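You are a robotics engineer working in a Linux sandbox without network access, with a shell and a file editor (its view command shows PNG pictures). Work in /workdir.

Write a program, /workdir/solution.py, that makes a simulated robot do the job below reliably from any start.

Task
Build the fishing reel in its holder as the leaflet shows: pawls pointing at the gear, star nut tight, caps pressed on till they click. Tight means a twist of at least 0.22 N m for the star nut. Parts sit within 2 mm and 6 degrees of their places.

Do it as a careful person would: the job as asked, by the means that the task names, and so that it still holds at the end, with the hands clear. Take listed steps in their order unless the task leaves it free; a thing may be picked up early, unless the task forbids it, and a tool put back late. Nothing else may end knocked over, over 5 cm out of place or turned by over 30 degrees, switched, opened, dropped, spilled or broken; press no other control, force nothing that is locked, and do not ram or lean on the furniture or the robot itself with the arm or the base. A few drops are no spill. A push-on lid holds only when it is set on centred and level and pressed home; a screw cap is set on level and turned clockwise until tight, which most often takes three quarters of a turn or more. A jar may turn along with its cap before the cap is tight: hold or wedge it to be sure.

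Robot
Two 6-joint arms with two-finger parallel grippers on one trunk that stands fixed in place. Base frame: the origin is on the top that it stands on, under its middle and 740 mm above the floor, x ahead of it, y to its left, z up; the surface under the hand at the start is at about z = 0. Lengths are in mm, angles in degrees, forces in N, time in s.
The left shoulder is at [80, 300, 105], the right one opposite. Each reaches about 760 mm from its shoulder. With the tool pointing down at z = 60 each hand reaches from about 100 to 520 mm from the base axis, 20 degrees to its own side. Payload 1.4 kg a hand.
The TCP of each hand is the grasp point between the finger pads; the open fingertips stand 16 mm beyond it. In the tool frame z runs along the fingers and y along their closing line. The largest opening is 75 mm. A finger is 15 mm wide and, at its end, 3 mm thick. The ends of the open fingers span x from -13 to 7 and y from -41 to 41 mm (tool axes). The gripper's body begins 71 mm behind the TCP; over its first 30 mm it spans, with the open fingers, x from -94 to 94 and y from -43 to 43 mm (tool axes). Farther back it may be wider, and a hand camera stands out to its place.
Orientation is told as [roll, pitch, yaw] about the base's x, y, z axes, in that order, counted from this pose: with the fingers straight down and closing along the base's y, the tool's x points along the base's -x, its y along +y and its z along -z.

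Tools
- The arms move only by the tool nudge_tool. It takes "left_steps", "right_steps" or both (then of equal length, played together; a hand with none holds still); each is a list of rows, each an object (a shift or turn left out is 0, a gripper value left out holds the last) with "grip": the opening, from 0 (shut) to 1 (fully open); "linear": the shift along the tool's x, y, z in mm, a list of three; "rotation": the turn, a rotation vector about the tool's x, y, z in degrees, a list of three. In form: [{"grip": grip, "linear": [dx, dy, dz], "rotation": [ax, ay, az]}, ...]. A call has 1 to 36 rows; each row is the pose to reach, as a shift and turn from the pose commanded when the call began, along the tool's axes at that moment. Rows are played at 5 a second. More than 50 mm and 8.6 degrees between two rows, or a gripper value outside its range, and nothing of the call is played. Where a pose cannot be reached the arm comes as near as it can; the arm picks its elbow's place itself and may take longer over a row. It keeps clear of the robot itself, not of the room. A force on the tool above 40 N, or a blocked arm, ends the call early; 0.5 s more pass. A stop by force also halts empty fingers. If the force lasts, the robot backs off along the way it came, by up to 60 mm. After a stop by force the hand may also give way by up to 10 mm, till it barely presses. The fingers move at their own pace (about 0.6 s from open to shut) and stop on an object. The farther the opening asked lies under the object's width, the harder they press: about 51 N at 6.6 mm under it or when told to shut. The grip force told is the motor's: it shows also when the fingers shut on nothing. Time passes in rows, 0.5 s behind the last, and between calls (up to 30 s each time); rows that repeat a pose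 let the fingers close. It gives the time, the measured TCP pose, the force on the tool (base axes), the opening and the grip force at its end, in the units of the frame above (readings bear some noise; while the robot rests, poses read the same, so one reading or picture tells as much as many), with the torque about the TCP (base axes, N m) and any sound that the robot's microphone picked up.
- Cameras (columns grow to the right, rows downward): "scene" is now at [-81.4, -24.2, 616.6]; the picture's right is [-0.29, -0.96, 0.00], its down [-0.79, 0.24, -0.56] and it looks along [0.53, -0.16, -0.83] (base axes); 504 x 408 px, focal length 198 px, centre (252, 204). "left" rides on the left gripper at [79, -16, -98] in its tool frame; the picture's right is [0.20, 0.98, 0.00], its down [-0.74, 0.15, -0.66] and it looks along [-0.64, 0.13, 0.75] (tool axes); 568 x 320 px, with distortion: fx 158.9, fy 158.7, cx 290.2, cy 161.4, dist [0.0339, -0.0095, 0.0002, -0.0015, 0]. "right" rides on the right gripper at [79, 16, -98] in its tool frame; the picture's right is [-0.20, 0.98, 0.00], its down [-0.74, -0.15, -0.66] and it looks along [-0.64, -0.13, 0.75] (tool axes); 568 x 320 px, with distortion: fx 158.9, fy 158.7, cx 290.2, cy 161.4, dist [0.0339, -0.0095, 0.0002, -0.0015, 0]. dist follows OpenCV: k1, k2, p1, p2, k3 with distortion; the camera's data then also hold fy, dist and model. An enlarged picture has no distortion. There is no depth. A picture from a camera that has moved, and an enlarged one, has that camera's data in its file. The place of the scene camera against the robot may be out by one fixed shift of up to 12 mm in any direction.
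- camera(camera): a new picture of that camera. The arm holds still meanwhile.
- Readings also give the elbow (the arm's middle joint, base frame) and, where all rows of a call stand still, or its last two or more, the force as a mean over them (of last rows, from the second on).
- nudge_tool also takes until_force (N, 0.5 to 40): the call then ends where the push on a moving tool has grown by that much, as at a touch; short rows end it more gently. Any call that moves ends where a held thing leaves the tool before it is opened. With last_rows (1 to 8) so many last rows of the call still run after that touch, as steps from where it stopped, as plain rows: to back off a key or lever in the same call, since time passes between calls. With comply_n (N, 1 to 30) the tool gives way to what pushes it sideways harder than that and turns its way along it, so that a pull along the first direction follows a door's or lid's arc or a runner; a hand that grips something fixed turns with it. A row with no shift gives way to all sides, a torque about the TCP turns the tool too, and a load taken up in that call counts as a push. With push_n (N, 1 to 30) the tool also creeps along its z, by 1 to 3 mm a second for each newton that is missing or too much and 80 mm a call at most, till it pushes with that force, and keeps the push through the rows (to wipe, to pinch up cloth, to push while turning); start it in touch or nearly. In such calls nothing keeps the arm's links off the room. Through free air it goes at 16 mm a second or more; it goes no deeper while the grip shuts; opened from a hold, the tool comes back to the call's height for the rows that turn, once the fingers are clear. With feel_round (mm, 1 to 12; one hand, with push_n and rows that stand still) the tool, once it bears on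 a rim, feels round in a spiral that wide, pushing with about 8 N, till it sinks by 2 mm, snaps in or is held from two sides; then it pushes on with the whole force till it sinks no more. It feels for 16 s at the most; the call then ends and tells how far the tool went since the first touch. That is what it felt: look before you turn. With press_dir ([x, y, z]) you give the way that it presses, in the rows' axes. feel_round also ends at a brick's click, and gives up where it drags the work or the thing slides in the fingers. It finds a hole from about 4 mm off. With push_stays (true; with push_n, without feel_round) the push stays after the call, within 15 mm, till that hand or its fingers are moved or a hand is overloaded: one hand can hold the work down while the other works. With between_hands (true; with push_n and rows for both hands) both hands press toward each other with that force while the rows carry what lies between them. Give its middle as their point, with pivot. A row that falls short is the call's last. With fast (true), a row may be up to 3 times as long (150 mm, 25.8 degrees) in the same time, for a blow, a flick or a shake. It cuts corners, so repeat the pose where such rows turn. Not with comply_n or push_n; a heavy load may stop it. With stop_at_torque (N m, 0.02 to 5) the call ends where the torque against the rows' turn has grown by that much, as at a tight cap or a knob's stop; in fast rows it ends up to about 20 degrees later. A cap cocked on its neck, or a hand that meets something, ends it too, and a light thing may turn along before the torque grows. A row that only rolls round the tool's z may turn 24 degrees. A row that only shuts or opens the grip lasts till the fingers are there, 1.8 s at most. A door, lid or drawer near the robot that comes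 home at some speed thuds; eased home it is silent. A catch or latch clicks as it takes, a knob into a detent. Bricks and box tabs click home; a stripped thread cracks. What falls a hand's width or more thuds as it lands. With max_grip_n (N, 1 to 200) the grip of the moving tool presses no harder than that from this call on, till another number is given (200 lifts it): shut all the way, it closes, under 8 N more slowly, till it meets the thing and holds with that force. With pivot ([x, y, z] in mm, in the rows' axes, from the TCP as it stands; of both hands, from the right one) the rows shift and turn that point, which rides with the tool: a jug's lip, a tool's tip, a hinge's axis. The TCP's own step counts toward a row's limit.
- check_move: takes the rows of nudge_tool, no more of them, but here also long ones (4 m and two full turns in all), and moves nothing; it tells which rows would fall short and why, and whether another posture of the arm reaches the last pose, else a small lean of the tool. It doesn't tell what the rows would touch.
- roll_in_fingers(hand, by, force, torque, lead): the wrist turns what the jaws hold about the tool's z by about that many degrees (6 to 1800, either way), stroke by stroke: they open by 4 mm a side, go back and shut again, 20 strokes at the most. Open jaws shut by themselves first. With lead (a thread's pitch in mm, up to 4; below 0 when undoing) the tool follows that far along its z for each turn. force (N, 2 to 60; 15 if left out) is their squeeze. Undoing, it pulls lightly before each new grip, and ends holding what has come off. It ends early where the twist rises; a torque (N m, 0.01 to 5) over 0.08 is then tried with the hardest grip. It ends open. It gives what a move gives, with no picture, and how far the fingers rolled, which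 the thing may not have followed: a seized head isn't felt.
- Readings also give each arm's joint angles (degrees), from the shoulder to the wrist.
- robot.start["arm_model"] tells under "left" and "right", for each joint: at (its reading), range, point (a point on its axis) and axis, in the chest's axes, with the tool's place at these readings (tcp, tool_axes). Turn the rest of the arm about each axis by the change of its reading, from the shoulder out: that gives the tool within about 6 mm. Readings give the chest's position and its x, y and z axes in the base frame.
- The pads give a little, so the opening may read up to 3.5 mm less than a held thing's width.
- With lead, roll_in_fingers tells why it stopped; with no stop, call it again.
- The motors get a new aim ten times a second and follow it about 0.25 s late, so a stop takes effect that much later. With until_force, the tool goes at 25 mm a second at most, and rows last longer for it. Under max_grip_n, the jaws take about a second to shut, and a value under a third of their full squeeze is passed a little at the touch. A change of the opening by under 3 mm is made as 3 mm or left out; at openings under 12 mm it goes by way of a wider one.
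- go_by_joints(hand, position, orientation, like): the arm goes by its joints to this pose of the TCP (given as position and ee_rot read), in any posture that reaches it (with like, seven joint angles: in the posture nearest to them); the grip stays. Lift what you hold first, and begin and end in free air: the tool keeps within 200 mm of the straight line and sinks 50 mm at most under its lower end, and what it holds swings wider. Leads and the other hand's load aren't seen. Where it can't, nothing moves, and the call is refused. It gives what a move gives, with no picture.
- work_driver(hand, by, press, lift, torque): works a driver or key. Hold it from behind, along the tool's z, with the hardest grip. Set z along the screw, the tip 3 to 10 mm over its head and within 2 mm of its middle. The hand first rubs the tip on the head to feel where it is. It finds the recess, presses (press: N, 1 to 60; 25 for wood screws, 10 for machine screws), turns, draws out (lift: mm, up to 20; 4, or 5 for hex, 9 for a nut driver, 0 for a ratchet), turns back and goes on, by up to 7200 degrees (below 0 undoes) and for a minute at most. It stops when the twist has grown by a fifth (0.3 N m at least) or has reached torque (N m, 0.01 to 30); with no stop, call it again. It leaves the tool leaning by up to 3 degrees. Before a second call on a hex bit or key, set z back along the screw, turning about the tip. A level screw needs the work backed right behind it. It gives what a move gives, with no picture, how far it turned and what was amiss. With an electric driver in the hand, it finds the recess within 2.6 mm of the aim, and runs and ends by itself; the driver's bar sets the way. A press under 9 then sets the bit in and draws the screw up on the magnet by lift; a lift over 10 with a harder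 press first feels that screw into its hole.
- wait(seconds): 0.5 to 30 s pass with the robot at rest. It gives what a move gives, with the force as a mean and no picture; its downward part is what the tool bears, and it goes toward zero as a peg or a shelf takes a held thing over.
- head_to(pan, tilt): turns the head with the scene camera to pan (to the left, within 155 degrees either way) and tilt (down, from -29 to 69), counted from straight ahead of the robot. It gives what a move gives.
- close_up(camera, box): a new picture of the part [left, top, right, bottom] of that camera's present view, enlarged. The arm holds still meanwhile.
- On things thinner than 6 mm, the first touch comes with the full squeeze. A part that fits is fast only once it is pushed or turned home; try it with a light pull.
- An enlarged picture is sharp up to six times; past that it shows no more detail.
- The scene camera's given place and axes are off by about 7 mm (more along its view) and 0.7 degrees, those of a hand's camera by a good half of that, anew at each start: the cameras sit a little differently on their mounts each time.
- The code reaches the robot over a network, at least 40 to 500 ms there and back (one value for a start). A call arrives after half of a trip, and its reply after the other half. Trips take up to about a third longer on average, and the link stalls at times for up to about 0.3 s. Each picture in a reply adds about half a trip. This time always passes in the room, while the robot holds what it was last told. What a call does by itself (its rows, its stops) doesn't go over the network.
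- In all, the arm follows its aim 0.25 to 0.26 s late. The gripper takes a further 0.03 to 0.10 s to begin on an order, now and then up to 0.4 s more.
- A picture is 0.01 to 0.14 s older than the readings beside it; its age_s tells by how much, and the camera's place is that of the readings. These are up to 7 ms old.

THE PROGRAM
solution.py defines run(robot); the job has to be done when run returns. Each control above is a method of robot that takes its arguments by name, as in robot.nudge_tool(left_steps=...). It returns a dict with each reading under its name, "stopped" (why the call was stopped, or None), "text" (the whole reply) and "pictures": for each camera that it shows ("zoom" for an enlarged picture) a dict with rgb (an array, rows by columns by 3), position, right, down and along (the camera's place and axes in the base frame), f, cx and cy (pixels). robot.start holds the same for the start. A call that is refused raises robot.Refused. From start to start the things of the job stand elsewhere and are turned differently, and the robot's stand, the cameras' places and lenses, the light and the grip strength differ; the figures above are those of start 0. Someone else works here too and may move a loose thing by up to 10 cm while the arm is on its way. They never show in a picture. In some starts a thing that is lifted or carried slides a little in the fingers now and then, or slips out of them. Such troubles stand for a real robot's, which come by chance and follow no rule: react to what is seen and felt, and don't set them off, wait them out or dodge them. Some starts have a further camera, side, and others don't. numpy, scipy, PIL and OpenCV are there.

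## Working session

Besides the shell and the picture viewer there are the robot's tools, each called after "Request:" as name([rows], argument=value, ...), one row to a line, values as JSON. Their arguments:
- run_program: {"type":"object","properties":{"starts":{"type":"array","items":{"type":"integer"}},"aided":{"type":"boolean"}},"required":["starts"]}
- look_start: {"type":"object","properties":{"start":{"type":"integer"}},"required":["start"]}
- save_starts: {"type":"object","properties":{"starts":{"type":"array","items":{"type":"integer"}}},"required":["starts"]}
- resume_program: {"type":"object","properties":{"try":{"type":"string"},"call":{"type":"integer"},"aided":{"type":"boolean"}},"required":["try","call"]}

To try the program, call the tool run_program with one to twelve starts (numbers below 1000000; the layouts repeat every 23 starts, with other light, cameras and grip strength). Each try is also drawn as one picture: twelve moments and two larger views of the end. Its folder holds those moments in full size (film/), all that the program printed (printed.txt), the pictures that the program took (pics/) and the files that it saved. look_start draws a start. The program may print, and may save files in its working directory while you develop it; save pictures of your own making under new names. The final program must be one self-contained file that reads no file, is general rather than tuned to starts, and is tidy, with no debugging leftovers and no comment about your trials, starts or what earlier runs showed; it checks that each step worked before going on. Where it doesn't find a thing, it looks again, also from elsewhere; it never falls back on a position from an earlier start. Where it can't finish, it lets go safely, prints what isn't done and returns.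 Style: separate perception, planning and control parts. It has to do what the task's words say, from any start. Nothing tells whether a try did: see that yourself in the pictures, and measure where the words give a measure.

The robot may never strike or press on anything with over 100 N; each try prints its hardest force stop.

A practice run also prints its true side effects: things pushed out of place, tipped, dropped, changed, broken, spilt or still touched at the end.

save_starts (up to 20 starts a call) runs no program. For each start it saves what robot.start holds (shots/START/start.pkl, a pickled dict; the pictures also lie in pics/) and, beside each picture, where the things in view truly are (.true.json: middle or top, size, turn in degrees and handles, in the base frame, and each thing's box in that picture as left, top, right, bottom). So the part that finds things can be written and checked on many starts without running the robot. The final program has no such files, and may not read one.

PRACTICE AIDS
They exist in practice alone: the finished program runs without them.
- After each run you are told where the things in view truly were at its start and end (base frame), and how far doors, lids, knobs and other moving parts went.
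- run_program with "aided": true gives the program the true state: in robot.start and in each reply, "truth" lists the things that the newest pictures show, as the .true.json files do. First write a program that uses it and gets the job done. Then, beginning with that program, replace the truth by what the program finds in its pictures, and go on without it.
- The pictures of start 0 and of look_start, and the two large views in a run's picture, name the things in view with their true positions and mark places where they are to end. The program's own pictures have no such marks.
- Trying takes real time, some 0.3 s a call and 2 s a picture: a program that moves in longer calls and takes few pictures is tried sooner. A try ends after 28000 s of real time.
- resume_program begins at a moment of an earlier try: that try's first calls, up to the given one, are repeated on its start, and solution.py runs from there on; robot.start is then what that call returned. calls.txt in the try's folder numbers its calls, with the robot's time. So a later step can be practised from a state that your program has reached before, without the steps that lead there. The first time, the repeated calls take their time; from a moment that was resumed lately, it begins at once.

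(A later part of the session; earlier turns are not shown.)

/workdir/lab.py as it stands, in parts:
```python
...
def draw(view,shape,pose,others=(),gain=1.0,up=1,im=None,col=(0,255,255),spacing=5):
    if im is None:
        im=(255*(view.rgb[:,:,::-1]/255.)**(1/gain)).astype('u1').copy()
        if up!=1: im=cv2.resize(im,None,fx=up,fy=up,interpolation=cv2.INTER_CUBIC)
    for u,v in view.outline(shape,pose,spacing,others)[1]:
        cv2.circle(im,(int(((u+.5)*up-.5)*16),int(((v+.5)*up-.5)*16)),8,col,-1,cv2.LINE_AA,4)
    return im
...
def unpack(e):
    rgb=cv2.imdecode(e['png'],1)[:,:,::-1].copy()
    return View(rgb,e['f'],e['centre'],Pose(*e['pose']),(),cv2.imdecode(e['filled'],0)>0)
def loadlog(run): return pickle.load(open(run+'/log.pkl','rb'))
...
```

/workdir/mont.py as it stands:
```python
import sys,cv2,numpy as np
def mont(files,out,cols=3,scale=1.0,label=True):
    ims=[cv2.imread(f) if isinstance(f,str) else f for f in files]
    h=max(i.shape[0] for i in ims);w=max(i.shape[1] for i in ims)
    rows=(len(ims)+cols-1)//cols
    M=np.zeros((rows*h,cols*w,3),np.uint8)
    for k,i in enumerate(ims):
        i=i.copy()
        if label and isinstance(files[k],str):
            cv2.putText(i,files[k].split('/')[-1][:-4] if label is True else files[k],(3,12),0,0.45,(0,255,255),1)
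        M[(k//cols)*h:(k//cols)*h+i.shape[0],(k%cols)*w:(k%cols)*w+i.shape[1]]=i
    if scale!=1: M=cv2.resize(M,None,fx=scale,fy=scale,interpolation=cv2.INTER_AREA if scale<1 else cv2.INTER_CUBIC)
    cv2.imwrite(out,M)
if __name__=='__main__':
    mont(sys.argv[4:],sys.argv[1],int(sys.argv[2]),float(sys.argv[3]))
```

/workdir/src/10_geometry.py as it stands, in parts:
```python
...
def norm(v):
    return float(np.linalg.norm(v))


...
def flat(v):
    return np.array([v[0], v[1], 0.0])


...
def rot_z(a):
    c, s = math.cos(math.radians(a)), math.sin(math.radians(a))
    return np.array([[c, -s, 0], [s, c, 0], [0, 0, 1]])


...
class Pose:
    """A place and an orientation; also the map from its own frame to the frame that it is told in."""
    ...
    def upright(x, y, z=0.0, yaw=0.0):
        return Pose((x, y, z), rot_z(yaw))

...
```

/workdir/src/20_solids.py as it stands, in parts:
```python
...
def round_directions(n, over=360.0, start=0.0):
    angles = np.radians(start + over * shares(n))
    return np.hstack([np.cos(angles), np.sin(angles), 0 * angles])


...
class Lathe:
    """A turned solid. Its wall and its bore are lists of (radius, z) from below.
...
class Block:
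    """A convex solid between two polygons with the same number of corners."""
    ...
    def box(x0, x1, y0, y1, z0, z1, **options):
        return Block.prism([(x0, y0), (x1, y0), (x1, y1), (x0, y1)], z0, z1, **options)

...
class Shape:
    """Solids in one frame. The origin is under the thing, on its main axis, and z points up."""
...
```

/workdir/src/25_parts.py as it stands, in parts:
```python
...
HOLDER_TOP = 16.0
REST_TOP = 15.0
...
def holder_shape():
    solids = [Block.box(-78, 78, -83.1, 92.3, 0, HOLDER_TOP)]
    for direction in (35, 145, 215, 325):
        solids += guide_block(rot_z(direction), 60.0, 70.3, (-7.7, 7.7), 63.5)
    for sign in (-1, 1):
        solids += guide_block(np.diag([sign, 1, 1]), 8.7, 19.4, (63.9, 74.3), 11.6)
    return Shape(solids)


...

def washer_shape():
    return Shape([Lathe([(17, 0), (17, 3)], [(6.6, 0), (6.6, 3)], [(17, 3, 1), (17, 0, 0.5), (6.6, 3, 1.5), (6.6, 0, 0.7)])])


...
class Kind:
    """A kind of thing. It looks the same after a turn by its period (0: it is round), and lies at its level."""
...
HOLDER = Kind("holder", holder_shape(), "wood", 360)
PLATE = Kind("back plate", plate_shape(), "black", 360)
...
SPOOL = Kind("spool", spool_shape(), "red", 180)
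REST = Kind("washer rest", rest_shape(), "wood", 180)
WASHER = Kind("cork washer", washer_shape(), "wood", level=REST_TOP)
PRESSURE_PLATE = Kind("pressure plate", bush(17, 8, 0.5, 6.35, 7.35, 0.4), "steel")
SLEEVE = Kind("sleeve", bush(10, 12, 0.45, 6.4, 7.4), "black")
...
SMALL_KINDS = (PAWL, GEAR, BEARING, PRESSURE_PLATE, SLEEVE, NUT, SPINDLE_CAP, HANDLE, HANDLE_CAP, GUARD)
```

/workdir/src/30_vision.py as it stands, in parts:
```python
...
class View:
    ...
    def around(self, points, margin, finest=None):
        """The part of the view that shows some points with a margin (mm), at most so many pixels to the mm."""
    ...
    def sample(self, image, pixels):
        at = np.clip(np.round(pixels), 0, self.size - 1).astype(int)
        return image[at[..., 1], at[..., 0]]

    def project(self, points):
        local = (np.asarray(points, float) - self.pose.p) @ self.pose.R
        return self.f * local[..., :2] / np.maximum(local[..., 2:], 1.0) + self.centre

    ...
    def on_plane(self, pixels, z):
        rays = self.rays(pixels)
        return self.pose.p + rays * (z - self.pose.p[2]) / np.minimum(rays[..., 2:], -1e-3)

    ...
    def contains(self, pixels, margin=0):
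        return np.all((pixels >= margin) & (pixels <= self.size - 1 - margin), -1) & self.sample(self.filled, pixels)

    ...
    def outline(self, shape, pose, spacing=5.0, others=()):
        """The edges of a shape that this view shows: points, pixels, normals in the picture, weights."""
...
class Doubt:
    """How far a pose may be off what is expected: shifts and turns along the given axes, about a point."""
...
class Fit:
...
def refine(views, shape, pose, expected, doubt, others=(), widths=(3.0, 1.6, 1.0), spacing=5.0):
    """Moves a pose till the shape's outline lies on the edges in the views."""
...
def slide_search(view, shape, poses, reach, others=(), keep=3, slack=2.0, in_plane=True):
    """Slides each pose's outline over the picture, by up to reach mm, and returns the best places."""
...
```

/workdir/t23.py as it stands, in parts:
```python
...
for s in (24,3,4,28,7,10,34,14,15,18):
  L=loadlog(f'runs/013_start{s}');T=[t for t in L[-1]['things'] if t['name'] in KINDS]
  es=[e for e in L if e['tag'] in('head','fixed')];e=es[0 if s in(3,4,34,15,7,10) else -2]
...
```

View /workdir/v/a.png

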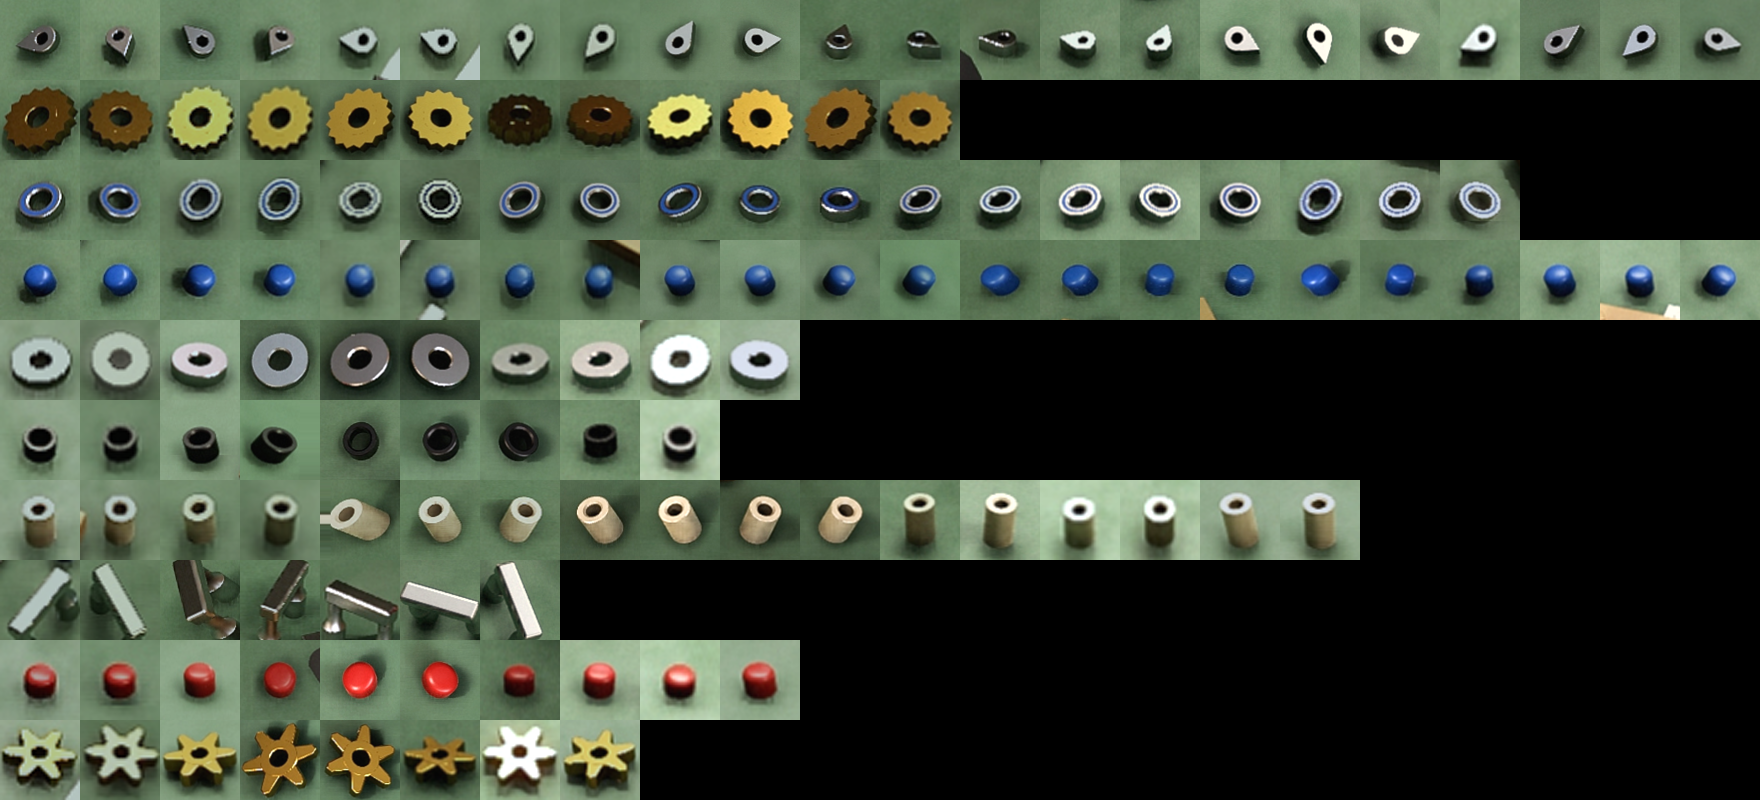

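```bash
cd /workdir; cat > src/40_finding.py <<'EOF'

# ======================================================================================================
# Perception: finding the things on the table
# ======================================================================================================

TABLE, BLUE, RED, WARM, DARK, PLAIN, UNSEEN = range(7)
TABLE_GREEN = np.array([102.0, 128.0, 96.0], np.float32)
PAINTS = {name: np.array([0, *weights, 0], np.float32) for name, weights in {
    "blue": (1, 0, 0, 0.3, 0.3), "red": (0, 1, 0.2, 0.3, 0.3), "brass": (0, 0.3, 1, 0.7, 0.7),
    "steel": (0.2, 0, 0.7, 0.9, 1), "sealed": (1, 0, 0.7, 0.9, 1), "black": (0.2, 0, 0.2, 1, 0.8),
    "ivory": (0, 0, 1, 0.3, 0.9), "wood": (0, 0.4, 1, 0.3, 0.3), "paper": (0.2, 0.5, 0.5, 0, 1)}.items()}
ON_TABLE = Doubt((30, 30, 0.01), (0.01, 0.01, 20))


def sort_colours(view):
    """Tells for each pixel whether it shows the green table, and if not, roughly which colour it has."""
    smooth = cv2.GaussianBlur(view.rgb.astype(np.float32), (0, 0), 1.0) + 6
    coarse = smooth[::4, ::4]
    ground = view.on_plane(np.dstack(np.meshgrid(*(np.arange(0, n, 4) for n in view.size))), 0)
    green = (coarse[..., 1] > np.maximum(1.06 * coarse[..., 0], 1.03 * coarse[..., 2])) & (coarse[..., 1] > 35)
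    green &= view.filled[::4, ::4] & (np.hypot(ground[..., 0] - 250, ground[..., 1]) < 700)
    if green.sum() > 50:
        smooth *= TABLE_GREEN / np.median(coarse[green], 0)
    red, green, blue = cv2.split(smooth)
    usual = np.log(TABLE_GREEN[[0, 2]] / TABLE_GREEN[1])
    hue = np.log(np.dstack([red, blue]) / green[..., None]) / (usual @ usual)
    along, across = hue @ usual, hue @ np.array([usual[1], -usual[0]])
    washed_out = green > 1.5 * cv2.blur(green, (41, 41))
    table = (along > np.where(washed_out, 0.9, 0.38)) & (along < 2.5) & (np.abs(across) < 0.3 + 0.15 * along)
    tests = [~view.filled, table, (blue > 1.25 * red) & (blue > 1.05 * green),
             (red > 1.25 * green) & (red - green > 2.5 * (green - blue)) & (red > 45),
             smooth.max(2) < 58, (red > 1.3 * blue) & (red > 0.9 * green)]
    return np.select(tests, [UNSEEN, TABLE, BLUE, RED, DARK, WARM], PLAIN).astype(np.uint8)


def silhouette(view, shape, pose, margin=0, mask=None):
    """The pixels that a shape covers, with a margin in pixels."""
    mask = np.zeros(view.filled.shape, np.uint8) if mask is None else mask
    for piece in shape.pieces:
        points = pose(piece)
        points = points[(points - view.pose.p) @ view.pose.axis > 10]
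        if len(points) > 2:
            hull = cv2.convexHull(np.round(np.clip(view.project(points), -20000, 20000)).astype(np.int32))
            cv2.fillConvexPoly(mask, hull, 1)
            if margin:
                cv2.polylines(mask, [hull], True, 1, 2 * int(math.ceil(margin)))
    return mask


def place_on_table(view, kind, point, reach, others=(), yaws=None):
    """The best fit of a kind that stands upright near a point."""
    yaws = kind.yaws(min(20.0, 800 / kind.shape.radius)) if yaws is None else yaws
    poses = [Pose.upright(point[0], point[1], kind.level, yaw) for yaw in yaws]
    corners = poses[0](np.concatenate([kind.shape.corners @ rot_z(a) for a in range(0, 360, 60)]))
    coarse = view.around(corners, reach + 4, min(1.6, 50 / kind.shape.radius))
    fine = view.around(corners, reach + 4, min(3.0, 130 / kind.shape.radius))
    tries = slide_search(coarse, kind.shape, poses, reach, others, 1 if len(poses) == 1 else 3,
                         1.0 if kind.shape.radius < 30 else 2.0)
    fits = [refine([coarse], kind.shape, pose, pose, ON_TABLE, others, (2.0, 1.0), 3.0) for pose in tries]
    if not fits:
        return Fit(poses[0], 0.0, 0.0)
    best = max(fits, key=lambda fit: fit.score)
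    return refine([fine], kind.shape, best.pose, best.pose, ON_TABLE, others, (1.6, 1.0), 3.0)


class Sighting:
    """Something seen in one view: for each kind that it might be, a pose and how well that suits (0 to 1)."""

    def __init__(self, guesses):
        self.guesses = guesses
        self.kind = max(guesses, key=lambda kind: guesses[kind][0])
        self.merit, self.pose = guesses[self.kind]


class Finder:
    """Explains a view thing by thing, the large ones first."""

    def __init__(self, view):
        self.view, self.colours = view, sort_colours(view)
        self.explained = np.zeros(view.filled.shape, np.uint8)
        self.known = []
        for shape, pose in view.blockers:
            silhouette(view, shape, pose, 4, self.explained)

    def explain(self, shape, pose, margin=2.0):
        silhouette(self.view, shape, pose, 1.5 + margin * self.view.scale(pose.p), self.explained)
        self.known.append((shape, pose))

    def from_above(self, grid):
        """The colours that points show."""
        pixels = self.view.project(grid)
        return np.where(self.view.contains(pixels) & ((grid - self.view.pose.p) @ self.view.pose.axis > 1),
                        self.view.sample(self.colours, pixels), UNSEEN)

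    def paint_share(self, kind, pose):
        colours = self.colours[(silhouette(self.view, kind.shape, pose) > 0) & (self.explained == 0)]
        colours = colours[(colours != TABLE) & (colours != UNSEEN)]
        return float(PAINTS[kind.paint][colours].mean()) if len(colours) else 0.0

    def large(self, kind, middle, reach, radius):
        """Looks for a large thing by its colour, which fills about this radius, and then by its outline."""
        steps = np.arange(-reach - 2 * radius, reach + 2 * radius, 4.0)
        grid = np.dstack(np.meshgrid(middle[0] + steps, middle[1] + steps, [min(kind.shape.height, 16.0)]))
        colours = self.from_above(grid)
        paint = np.where(self.view.sample(self.explained, self.view.project(grid)), 0, PAINTS[kind.paint][colours])
        inner, outer = (cv2.GaussianBlur(paint, (0, 0), k * radius / 4) for k in (0.45, 1.1))
        merit = (inner - 0.6 * outer) * (cv2.GaussianBlur((colours == TABLE).astype(np.float32), (0, 0), radius / 4) > 0.1)
        tops = np.argwhere((merit == ndimage.maximum_filter(merit, int(radius / 4))) & (merit > 0.25))
        best = None
        for row, column in sorted(tops, key=lambda top: -merit[top[0], top[1]])[:4]:
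            fit = place_on_table(self.view, kind, grid[row, column], 0.6 * radius, self.known)
            found = Sighting({kind: (fit.score * self.paint_share(kind, fit.pose), fit.pose)})
            best = found if best is None or found.merit > best.merit else best
        return best

    def blobs(self):
        """Unexplained patches of a small part's size that have table around them: middle and pixels of each."""
        foreign = (self.colours != TABLE) & (self.colours != UNSEEN) & (self.explained == 0)
        foreign = cv2.morphologyEx(foreign.astype(np.uint8), cv2.MORPH_CLOSE, np.ones((3, 3), np.uint8))
        _, labels, boxes, middles = cv2.connectedComponentsWithStats(foreign)
        found = []
        for label in 1 + np.flatnonzero(boxes[1:, 4] > 12):
            left, top, width, height, area = boxes[label]
            point = self.view.on_plane(middles[label], 8)
            scale = self.view.scale(point)
            if not 30 < area / scale ** 2 < 4500 or max(width, height) > 130 * scale or norm(point) > 1100:
                continue
            circle = middles[label] + (0.6 * max(width, height) + 6 * scale) * round_directions(24)[:, :2]
            if np.mean((self.view.sample(self.colours, circle) == TABLE)) > 0.3:
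                pixels = np.argwhere(labels[top:top + height, left:left + width] == label)[:, ::-1] + [left, top]
                found.append((middles[label], pixels))
        return sorted(found, key=lambda blob: -len(blob[1]))

    def identify(self, pixels, kinds):
        """Tries each kind on a patch."""
        guesses = {}
        for kind in kinds:
            paint = float(PAINTS[kind.paint][self.view.sample(self.colours, pixels)].mean())
            point = self.view.on_plane(pixels.mean(0), kind.level + 0.75 * kind.shape.height)
            scale = self.view.scale(point)
            span = np.ptp(pixels, axis=0).max() / scale
            if paint < 0.35 or span < 0.7 * kind.shape.radius:
                continue
            others = [(shape, pose) for shape, pose in self.known if norm(pose.p - point) < shape.radius + 2 * shape.height]
            fit = place_on_table(self.view, kind, point, 6 + 0.3 * span, others)
            part = self.view.around(fit.pose(kind.shape.corners), 2)
            inside = pixels + part.centre - self.view.centre
            covered = part.contains(inside) & (part.sample(silhouette(part, kind.shape, fit.pose, 1.5), inside) > 0)
            if covered.any() and fit.count > 8:
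                paint = float(PAINTS[kind.paint][self.view.sample(self.colours, pixels[covered])].mean())
                guesses[kind] = (fit.score * paint * covered.mean() ** 0.5, fit.pose)
        return Sighting(guesses) if guesses else None

    def small(self, wanted=lambda point: True):
        """All small things at places that are wanted."""
        found, tried = [], set()
        for _ in range(2):
            for middle, pixels in self.blobs():
                pixels = pixels[self.view.sample(self.explained, pixels) == 0]
                mark = (len(pixels), *np.round(middle))
                if mark not in tried and len(pixels) > 12 and wanted(self.view.on_plane(middle, 8)):
                    tried.add(mark)
                    sighting = self.identify(pixels, SMALL_KINDS + (REST_WITH_WASHER,))
                    if sighting and sighting.merit > 0.25:
                        found.append(sighting)
                        self.explain(sighting.kind.shape, sighting.pose)
        return found
EOF
python3 - <<'EOF'
s=open('/workdir/src/25_parts.py').read()
s=s.replace('''def washer_shape():
    return Shape([Lathe([(17, 0), (17, 3)], [(6.6, 0), (6.6, 3)], [(17, 3, 1), (17, 0, 0.5), (6.6, 3, 1.5), (6.6, 0, 0.7)])])''','''def washer_shape(z=0.0):
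    rings = [(17, z + 3, 1), (17, z, 0.5), (6.6, z + 3, 1.5), (6.6, z, 0.7)]
    return Shape([Lathe([(17, z), (17, z + 3)], [(6.6, z), (6.6, z + 3)], rings)])''')
s=s.replace('''PRESSURE_PLATE = Kind''','''REST_WITH_WASHER = Kind("washer rest", Shape(REST.shape.solids + washer_shape(REST_TOP).solids), "wood", 180)
PRESSURE_PLATE = Kind''')
s=s.replace('''    solids = [Block.box(-78, 78, -83.1, 92.3, 0, HOLDER_TOP)]
''','''    solids = [Block.box(-78, 78, -83.1, 92.3, 0, HOLDER_TOP)]
    solids += [Block.box(78 * s, 98 * s, -7, 16, 0, 4, weight=0.3) for s in (-1, 1)]
''')
open('/workdir/src/25_parts.py','w').write(s)
EOF
cat > t24.py <<'EOF'
from lab import *
ims=[]
S=[int(a) for a in sys.argv[1:]]
for s in S:
  L=loadlog(f'runs/013_start{s}');T=[t for t in L[-1]['things'] if t['name'] in KINDS]
  for e in [e for e in L if e['tag'] in('head','fixed')]:
    t0=time.time();v=unpack(e);F=Finder(v);out=[];res=[]
    for k,r in((HOLDER,85),(PLATE,60),(SPOOL,54)):
        g=F.large(k,(300,0),700,r)
        if g: out.append(f'{k.name[:5]} {g.merit:.2f}')
        if g and g.merit>0.25: F.explain(k.shape,g.pose,4);res.append(g)
    t1=time.time();sm=F.small();res+=sm
    good=[];bad=[]
    for g in res:
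        if g.kind is HOLDER: continue
        kk=REST if g.kind is REST_WITH_WASHER else g.kind
        d=min([norm(flat(g.pose.p-t['centre'])) for t in T if KINDS[t['name']] is kk]+[999])
        second=sorted([m for m,_ in g.guesses.values()]+[0])[-2]
        (good if d<32 else bad).append((g.kind.name[:6],round(g.merit,2),round(second,2),*g.pose.p[:2].astype(int).tolist()))
    print(s,out,len(good),'low',[g[:3] for g in good if g[1]<.4 or g[1]-g[2]<.08],'BAD',bad,f'{t1-t0:.1f} {time.time()-t1:.1f}s')
    im=v.rgb[:,:,::-1].copy()
    for g in res:
        draw(v,g.kind.shape,g.pose,im=im,spacing=3);cv2.putText(im,g.kind.name[:6],tuple((v.project(g.pose.p)+[15,0]).astype(int).tolist()),0,.7,(255,255,255),2)
    ims.append(im);cv2.imwrite(f'v/det{s}_{len(ims)}.png',im)
EOF
python3 t24.py 24 3 4 28 7 > v/o1.txt 2>&1 & python3 t24.py 10 34 14 15 18 > v/o2.txt 2>&1; wait; cat v/o1.txt v/o2.txt
```

```text
24 ['holde 0.32', 'back  0.48', 'spool 0.39'] 11 low [('spool', 0.39, 0)] BAD [('pawl', np.float64(0.38), np.float64(0.32), 281, -92)] 3.1 6.7s
24 ['holde 0.37', 'back  0.42', 'spool 0.15'] 10 low [] BAD [('pawl', np.float64(0.3), np.float64(0.23), 281, -103), ('bearin', np.float64(0.27), np.float64(0.25), 281, -291)] 2.8 3.0s
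24 ['holde 0.33', 'back  0.49', 'spool 0.55'] 12 low [] BAD [('pawl', np.float64(0.34), np.float64(0.32), 282, -91)] 2.8 2.5s
24 ['holde 0.38', 'back  0.44', 'spool 0.15'] 10 low [] BAD [('pawl', np.float64(0.36), np.float64(0.23), 282, -99), ('bearin', np.float64(0.26), np.float64(0.24), 277, -293)] 2.4 2.0s
3 ['holde 0.38', 'back  0.19', 'spool 0.31'] 16 low [('spool', 0.31, 0)] BAD [] 3.5 2.8s
3 ['holde 0.30', 'back  0.22', 'spool 0.33'] 8 low [('spool', 0.33, 0)] BAD [] 2.8 1.4s
4 ['holde 0.42', 'back  0.67', 'spool 0.42'] 0 low [] BAD [('back p', 0.67, 0, 793, 271), ('spool', 0.42, 0, 140, 37), ('washer', np.float64(0.65), np.float64(0.36), 389, -43), ('gear', np.float64(0.62), np.float64(0.31), 619, 280), ('pressu', np.float64(0.85), np.float64(0.36), 224, 202), ('star n', np.float64(0.39), np.float64(0.25), 181, -90), ('line g', np.float64(0.66), np.float64(0.18), 270, 430), ('handle', np.float64(0.78), np.float64(0.38), 672, 213), ('bearin', np.float64(0.68), np.float64(0.47), 218, 282), ('handle', np.float64(0.74), np.float64(0.34), 487, 151), ('handle', np.float64(0.51), np.float64(0.32), 452, 15), ('spindl', np.float64(0.64), np.float64(0.17), 228, -342), ('bearin', np.float64(0.58), np.float64(0.44), 503, -6), ('pawl', np.float64(0.77), np.float64(0.35), 484, 445), ('sleeve', np.float64(0.42), np.float64(0.41), 50, -159), ('pawl', np.float64(0.74), np.float64(0.38), 477, 285), ('sleeve', np.float64(0.56), np.float64(0.45), 323, -220), ('line g', np.float64(0.26), np.float64(0.12), 991, 51), ('sleeve', np.float64(0.3), np.float64(0.28), -349, -1036), ('handle', np.float64(0.28), np.float64(0.28), -276, -1010)] 2.9 2.8s
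4 ['holde 0.41', 'back  0.67', 'spool 0.16'] 0 low [] BAD [('back p', 0.67, 0, 793, 271), ('washer', np.float64(0.64), np.float64(0.35), 389, -43), ('gear', np.float64(0.61), np.float64(0.31), 619, 280), ('pressu', np.float64(0.85), np.float64(0.36), 224, 202), ('pawl', np.float64(0.27), np.float64(0.21), 288, -544), ('line g', np.float64(0.6), np.float64(0.2), 270, 430), ('handle', np.float64(0.55), np.float64(0.36), 452, 15), ('handle', np.float64(0.78), np.float64(0.38), 672, 213), ('bearin', np.float64(0.65), np.float64(0.5), 218, 283), ('handle', np.float64(0.75), np.float64(0.35), 487, 151), ('spindl', np.float64(0.66), np.float64(0.16), 228, -342), ('pawl', np.float64(0.76), np.float64(0.38), 484, 445), ('bearin', np.float64(0.59), np.float64(0.43), 503, -6), ('pawl', np.float64(0.74), np.float64(0.37), 477, 285), ('sleeve', np.float64(0.57), np.float64(0.44), 323, -220), ('line g', np.float64(0.27), np.float64(0.21), 145, 131), ('pressu', np.float64(0.42), np.float64(0.21), -373, -626), ('sleeve', np.float64(0.31), np.float64(0.3), -349, -1035)] 2.9 3.2s
28 ['holde 0.38', 'back  0.58', 'spool 0.09'] 14 low [] BAD [] 2.8 3.1s
28 ['holde 0.47', 'back  0.57', 'spool 0.09'] 10 low [] BAD [('washer', np.float64(0.28), np.float64(0.16), 637, -38), ('washer', np.float64(0.27), np.float64(0.2), 976, 28), ('handle', np.float64(0.25), np.float64(0.23), 897, -123), ('handle', np.float64(0.35), np.float64(0.21), 676, 6), ('pawl', np.float64(0.33), np.float64(0.27), 601, -221), ('pawl', np.float64(0.27), np.float64(0.26), 1025, -146), ('pawl', np.float64(0.31), np.float64(0.27), 839, 45), ('pawl', np.float64(0.3), np.float64(0.23), 968, -82), ('bearin', np.float64(0.33), np.float64(0.23), 29, -142), ('pawl', np.float64(0.27), np.float64(0.26), 1066, 95), ('pawl', np.float64(0.39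), np.float64(0.33), 779, 109), ('pawl', np.float64(0.31), np.float64(0.15), 867, -68), ('line g', np.float64(0.25), np.float64(0.21), 893, 223), ('pawl', np.float64(0.27), np.float64(0.21), 1039, 156), ('bearin', np.float64(0.27), np.float64(0.17), 1071, 218), ('handle', np.float64(0.34), np.float64(0.31), 1002, 34), ('washer', np.float64(0.29), np.float64(0.24), 615, -38), ('pawl', np.float64(0.34), np.float64(0.26), 1028, 211)] 3.6 9.8s
28 ['holde 0.42', 'back  0.56', 'spool 0.07'] 13 low [] BAD [('pressu', np.float64(0.28), np.float64(0.28), 409, 260), ('pawl', np.float64(0.26), np.float64(0.24), 193, -421)] 3.8 4.1s
28 ['holde 0.46', 'back  0.56', 'spool 0.06'] 10 low [] BAD [('pawl', np.float64(0.34), np.float64(0.27), 601, -221)] 3.6 3.7s
7 ['holde 0.48', 'back  0.19', 'spool 0.14'] 11 low [] BAD [('pawl', np.float64(0.37), np.float64(0.24), -74, -901), ('bearin', np.float64(0.28), np.float64(0.26), 273, 335), ('line g', np.float64(0.25), np.float64(0.18), 817, -436), ('bearin', np.float64(0.27), np.float64(0.24), -117, -684)] 3.8 3.7s
7 ['holde 0.44', 'back  0.55', 'spool 0.60'] 13 low [] BAD [('pressu', np.float64(0.34), np.float64(0.29), 724, 436), ('pawl', np.float64(0.62), np.float64(0.36), 710, 625)] 3.7 2.8s
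7 ['holde 0.49', 'back  0.19', 'spool 0.73'] 13 low [] BAD [] 3.6 4.2s
7 ['holde 0.44', 'back  0.55', 'spool 0.64'] 13 low [] BAD [('pressu', np.float64(0.35), np.float64(0.31), 724, 437), ('pawl', np.float64(0.35), np.float64(0.11), 85, -142)] 4.0 4.1s
10 ['holde 0.37', 'back  0.14', 'spool 0.50'] 8 low [] BAD [('washer', np.float64(0.27), np.float64(0.21), 471, 257), ('pawl', np.float64(0.34), np.float64(0.24), -60, -821), ('bearin', np.float64(0.26), np.float64(0.21), -108, -617)] 3.0 2.3s
10 ['holde 0.27', 'back  0.15', 'spool 0.55'] 13 low [] BAD [] 4.0 2.6s
10 ['holde 0.47', 'back  0.15', 'spool 0.52'] 9 low [] BAD [('washer', np.float64(0.38), np.float64(0.18), 291, 262), ('line g', np.float64(0.31), np.float64(0.25), 468, 262)] 3.9 3.2s
10 ['holde 0.36', 'back  0.49', 'spool 0.57'] 14 low [] BAD [] 3.6 3.0s
34 ['holde 0.37', 'back  0.58', 'spool 0.55'] 8 low [] BAD [('back p', 0.58, 0, 245, 317), ('spool', 0.55, 0, 97, 84), ('washer', np.float64(0.53), np.float64(0.32), 378, -75), ('star n', np.float64(0.5), np.float64(0.2), 95, -79), ('handle', np.float64(0.56), np.float64(0.29), 240, 33), ('pressu', np.float64(0.72), np.float64(0.33), 200, -274), ('handle', np.float64(0.51), np.float64(0.36), 225, 117), ('spindl', np.float64(0.54), np.float64(0.16), 135, -229), ('sleeve', np.float64(0.64), np.float64(0.39), 289, -103), ('line g', np.float64(0.26), np.float64(0.13), -243, 205), ('line g', np.float64(0.31), np.float64(0.07), -156, 362), ('line g', np.float64(0.35), np.float64(0.15), -276, 144), ('line g', np.float64(0.29), np.float64(0.14), -83, 496), ('sleeve', np.float64(0.27), 0, -698, -159)] 3.7 4.8s
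34 ['holde 0.38', 'back  0.57', 'spool 0.53'] 8 low [] BAD [('back p', 0.57, 0, 245, 317), ('spool', 0.53, 0, 97, 84), ('washer', np.float64(0.51), np.float64(0.31), 378, -75), ('handle', np.float64(0.58), np.float64(0.3), 240, 33), ('handle', np.float64(0.55), np.float64(0.38), 224, 117), ('pressu', np.float64(0.71), np.float64(0.35), 200, -274), ('spindl', np.float64(0.56), np.float64(0.16), 135, -230), ('sleeve', np.float64(0.61), np.float64(0.37), 289, -103), ('line g', np.float64(0.3), np.float64(0.12), -281, 135), ('line g', np.float64(0.32), np.float64(0.1), -103, 459), ('line g', np.float64(0.35), np.float64(0.21), -123, 423)] 2.9 4.9s
14 ['holde 0.30', 'back  0.41', 'spool 0.08'] 11 low [] BAD [('washer', np.float64(0.6), np.float64(0.3), 663, -209), ('pawl', np.float64(0.41), np.float64(0.16), -58, 288), ('line g', np.float64(0.29), np.float64(0.08), 426, -280), ('pawl', np.float64(0.31), np.float64(0.25), 334, -124), ('pawl', np.float64(0.26), np.float64(0.18), 217, -515), ('line g', np.float64(0.34), np.float64(0.09), 461, -305)] 3.2 3.2s
14 ['holde 0.43', 'back  0.51', 'spool 0.13'] 8 low [] BAD [('pressu', np.float64(0.49), np.float64(0.44), 645, -189)] 2.8 2.2s
14 ['holde 0.33', 'back  0.42', 'spool 0.41'] 10 low [] BAD [('washer', np.float64(0.61), np.float64(0.3), 663, -209), ('line g', np.float64(0.29), np.float64(0.18), 200, -424), ('pawl', np.float64(0.47), np.float64(0.15), -49, 297)] 3.5 3.1s
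14 ['holde 0.43', 'back  0.53', 'spool 0.09'] 8 low [] BAD [('pressu', np.float64(0.5), np.float64(0.45), 645, -189)] 3.1 2.7s
15 ['holde 0.31', 'back  0.17', 'spool 0.15'] 11 low [('handle', np.float64(0.49), np.float64(0.44)), ('sleeve', np.float64(0.51), np.float64(0.44))] BAD [('pawl', np.float64(0.29), np.float64(0.22), 204, -14), ('line g', np.float64(0.38), np.float64(0.21), 91, 95)] 4.0 2.7s
15 ['holde 0.32', 'back  0.17', 'spool 0.12'] 11 low [('handle', np.float64(0.5), np.float64(0.45)), ('sleeve', np.float64(0.51), np.float64(0.44))] BAD [('pawl', np.float64(0.31), np.float64(0.15), 204, -14), ('line g', np.float64(0.26), np.float64(0.16), 308, 232)] 2.8 3.0s
18 ['holde 0.35', 'back  0.52', 'spool 0.09'] 15 low [] BAD [('pawl', np.float64(0.3), np.float64(0.22), 397, 261), ('pawl', np.float64(0.25), np.float64(0.25), 328, -138)] 2.8 4.3s
18 ['holde 0.39', 'back  0.57', 'spool 0.14'] 9 low [] BAD [('handle', np.float64(0.3), np.float64(0.29), 531, -232), ('pawl', np.float64(0.39), np.float64(0.27), 647, -229), ('pressu', np.float64(0.52), np.float64(0.48), 535, -245), ('handle', np.float64(0.49), np.float64(0.22), 545, -236)] 2.9 4.0s
18 ['holde 0.32', 'back  0.57', 'spool 0.34'] 14 low [('spool', 0.34, 0)] BAD [('pawl', np.float64(0.32), np.float64(0.31), 401, 263), ('pawl', np.float64(0.29), np.float64(0.22), 181, -432), ('pawl', np.float64(0.28), np.float64(0.21), 123, -288)] 2.7 4.0s
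18 ['holde 0.39', 'back  0.57', 'spool 0.09'] 10 low [('washer', np.float64(0.38), np.float64(0.27))] BAD [('washer', np.float64(0.25), np.float64(0.1), -68, -313), ('pawl', np.float64(0.43), np.float64(0.23), 648, -229), ('pawl', np.float64(0.25), np.float64(0.2), -89, -266), ('pawl', np.float64(0.39), np.float64(0.11), -30, -324)] 2.8 4.1s
```

```bash
cd /workdir; python3 - <<'EOF'
from lab import *
a=[cv2.imread(f'v/det{n}.png') for n in ('28_2','34_1','15_1','14_1')]
a[1]=a[1][250:1250,:1500];a[2]=a[2][:900,700:2000];a[0]=a[0][:1400];a[3]=a[3][:1200,:1500]
mont([cv2.resize(i,None,fx=min(980/i.shape[1],680/i.shape[0]),fy=min(980/i.shape[1],680/i.shape[0]),interpolation=cv2.INTER_AREA) for i in a],'v/a.png',2)
EOF
```

```text
[ WARN:0@0.222] global loadsave.cpp:275 findDecoder imread_('v/det28_2.png'): can't open/read file: check file path/integrity
[ WARN:0@0.222] global loadsave.cpp:275 findDecoder imread_('v/det34_1.png'): can't open/read file: check file path/integrity
[ WARN:0@0.222] global loadsave.cpp:275 findDecoder imread_('v/det15_1.png'): can't open/read file: check file path/integrity
[ WARN:0@0.222] global loadsave.cpp:275 findDecoder imread_('v/det14_1.png'): can't open/read file: check file path/integrity
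Traceback (most recent call last):
  File "<stdin>", line 3, in <module>
TypeError: 'NoneType' object is not subscriptable
```

View /workdir/v/a.png

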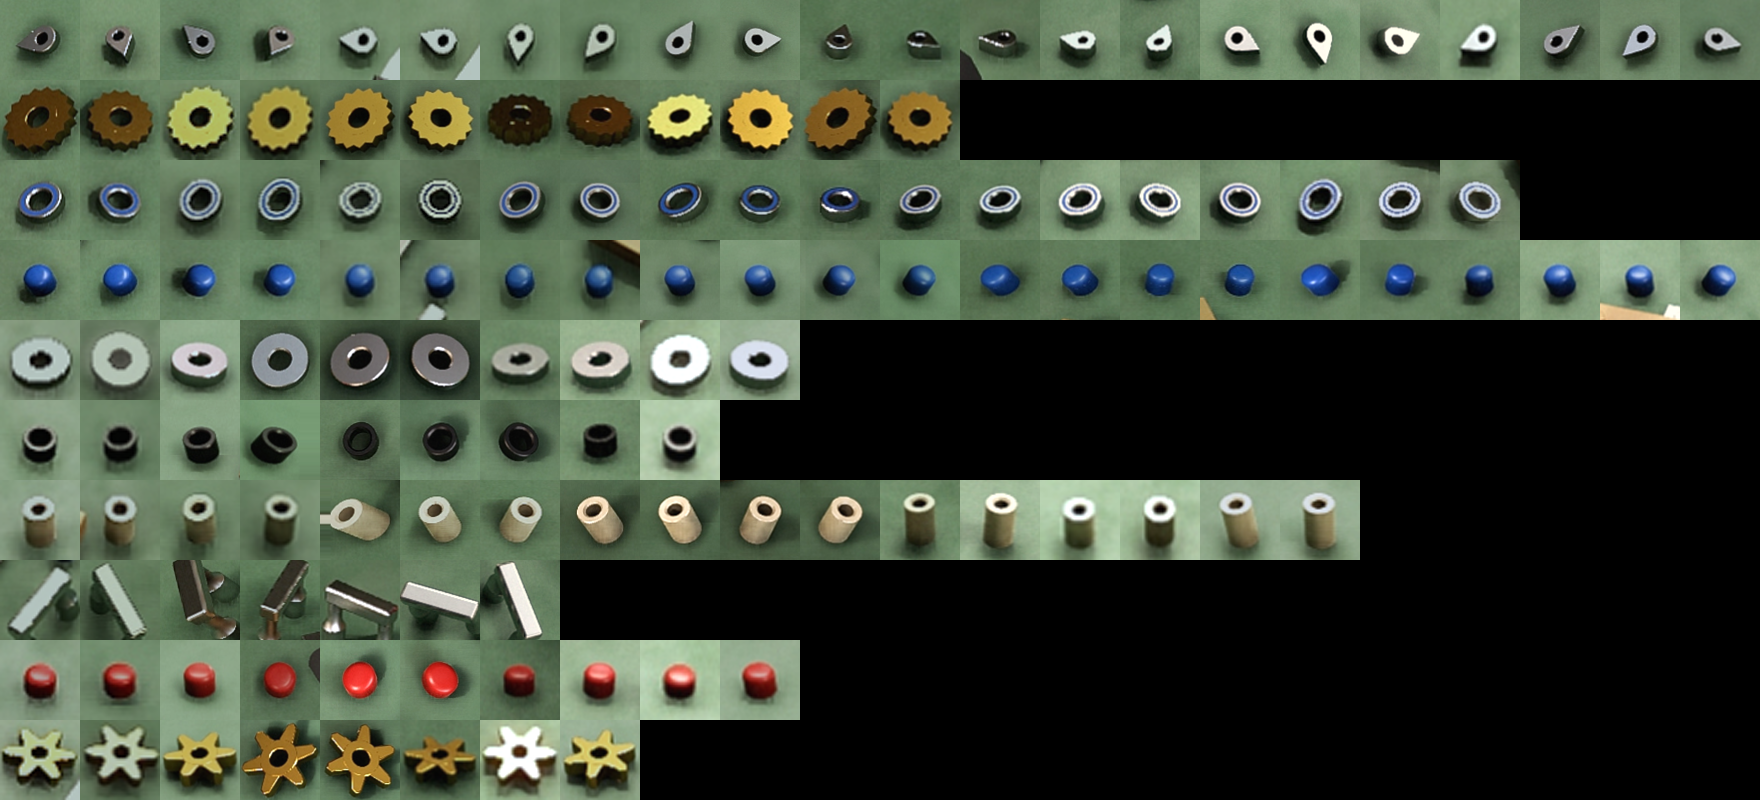

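```bash
cd /workdir; python3 - <<'EOF'
from lab import *
a=[cv2.imread(f'v/det{n}.png') for n in ('28_10','34_5','15_11','14_7')]
a[1]=a[1][250:1250,:1500];a[2]=a[2][:900,700:2000];a[0]=a[0][:1400];a[3]=a[3][:1200,:1500]
mont([cv2.resize(i,None,fx=min(900/i.shape[1],620/i.shape[0]),fy=min(900/i.shape[1],620/i.shape[0]),interpolation=cv2.INTER_AREA) for i in a],'v/a.png',2)
EOF
```

```text
(no output)
```

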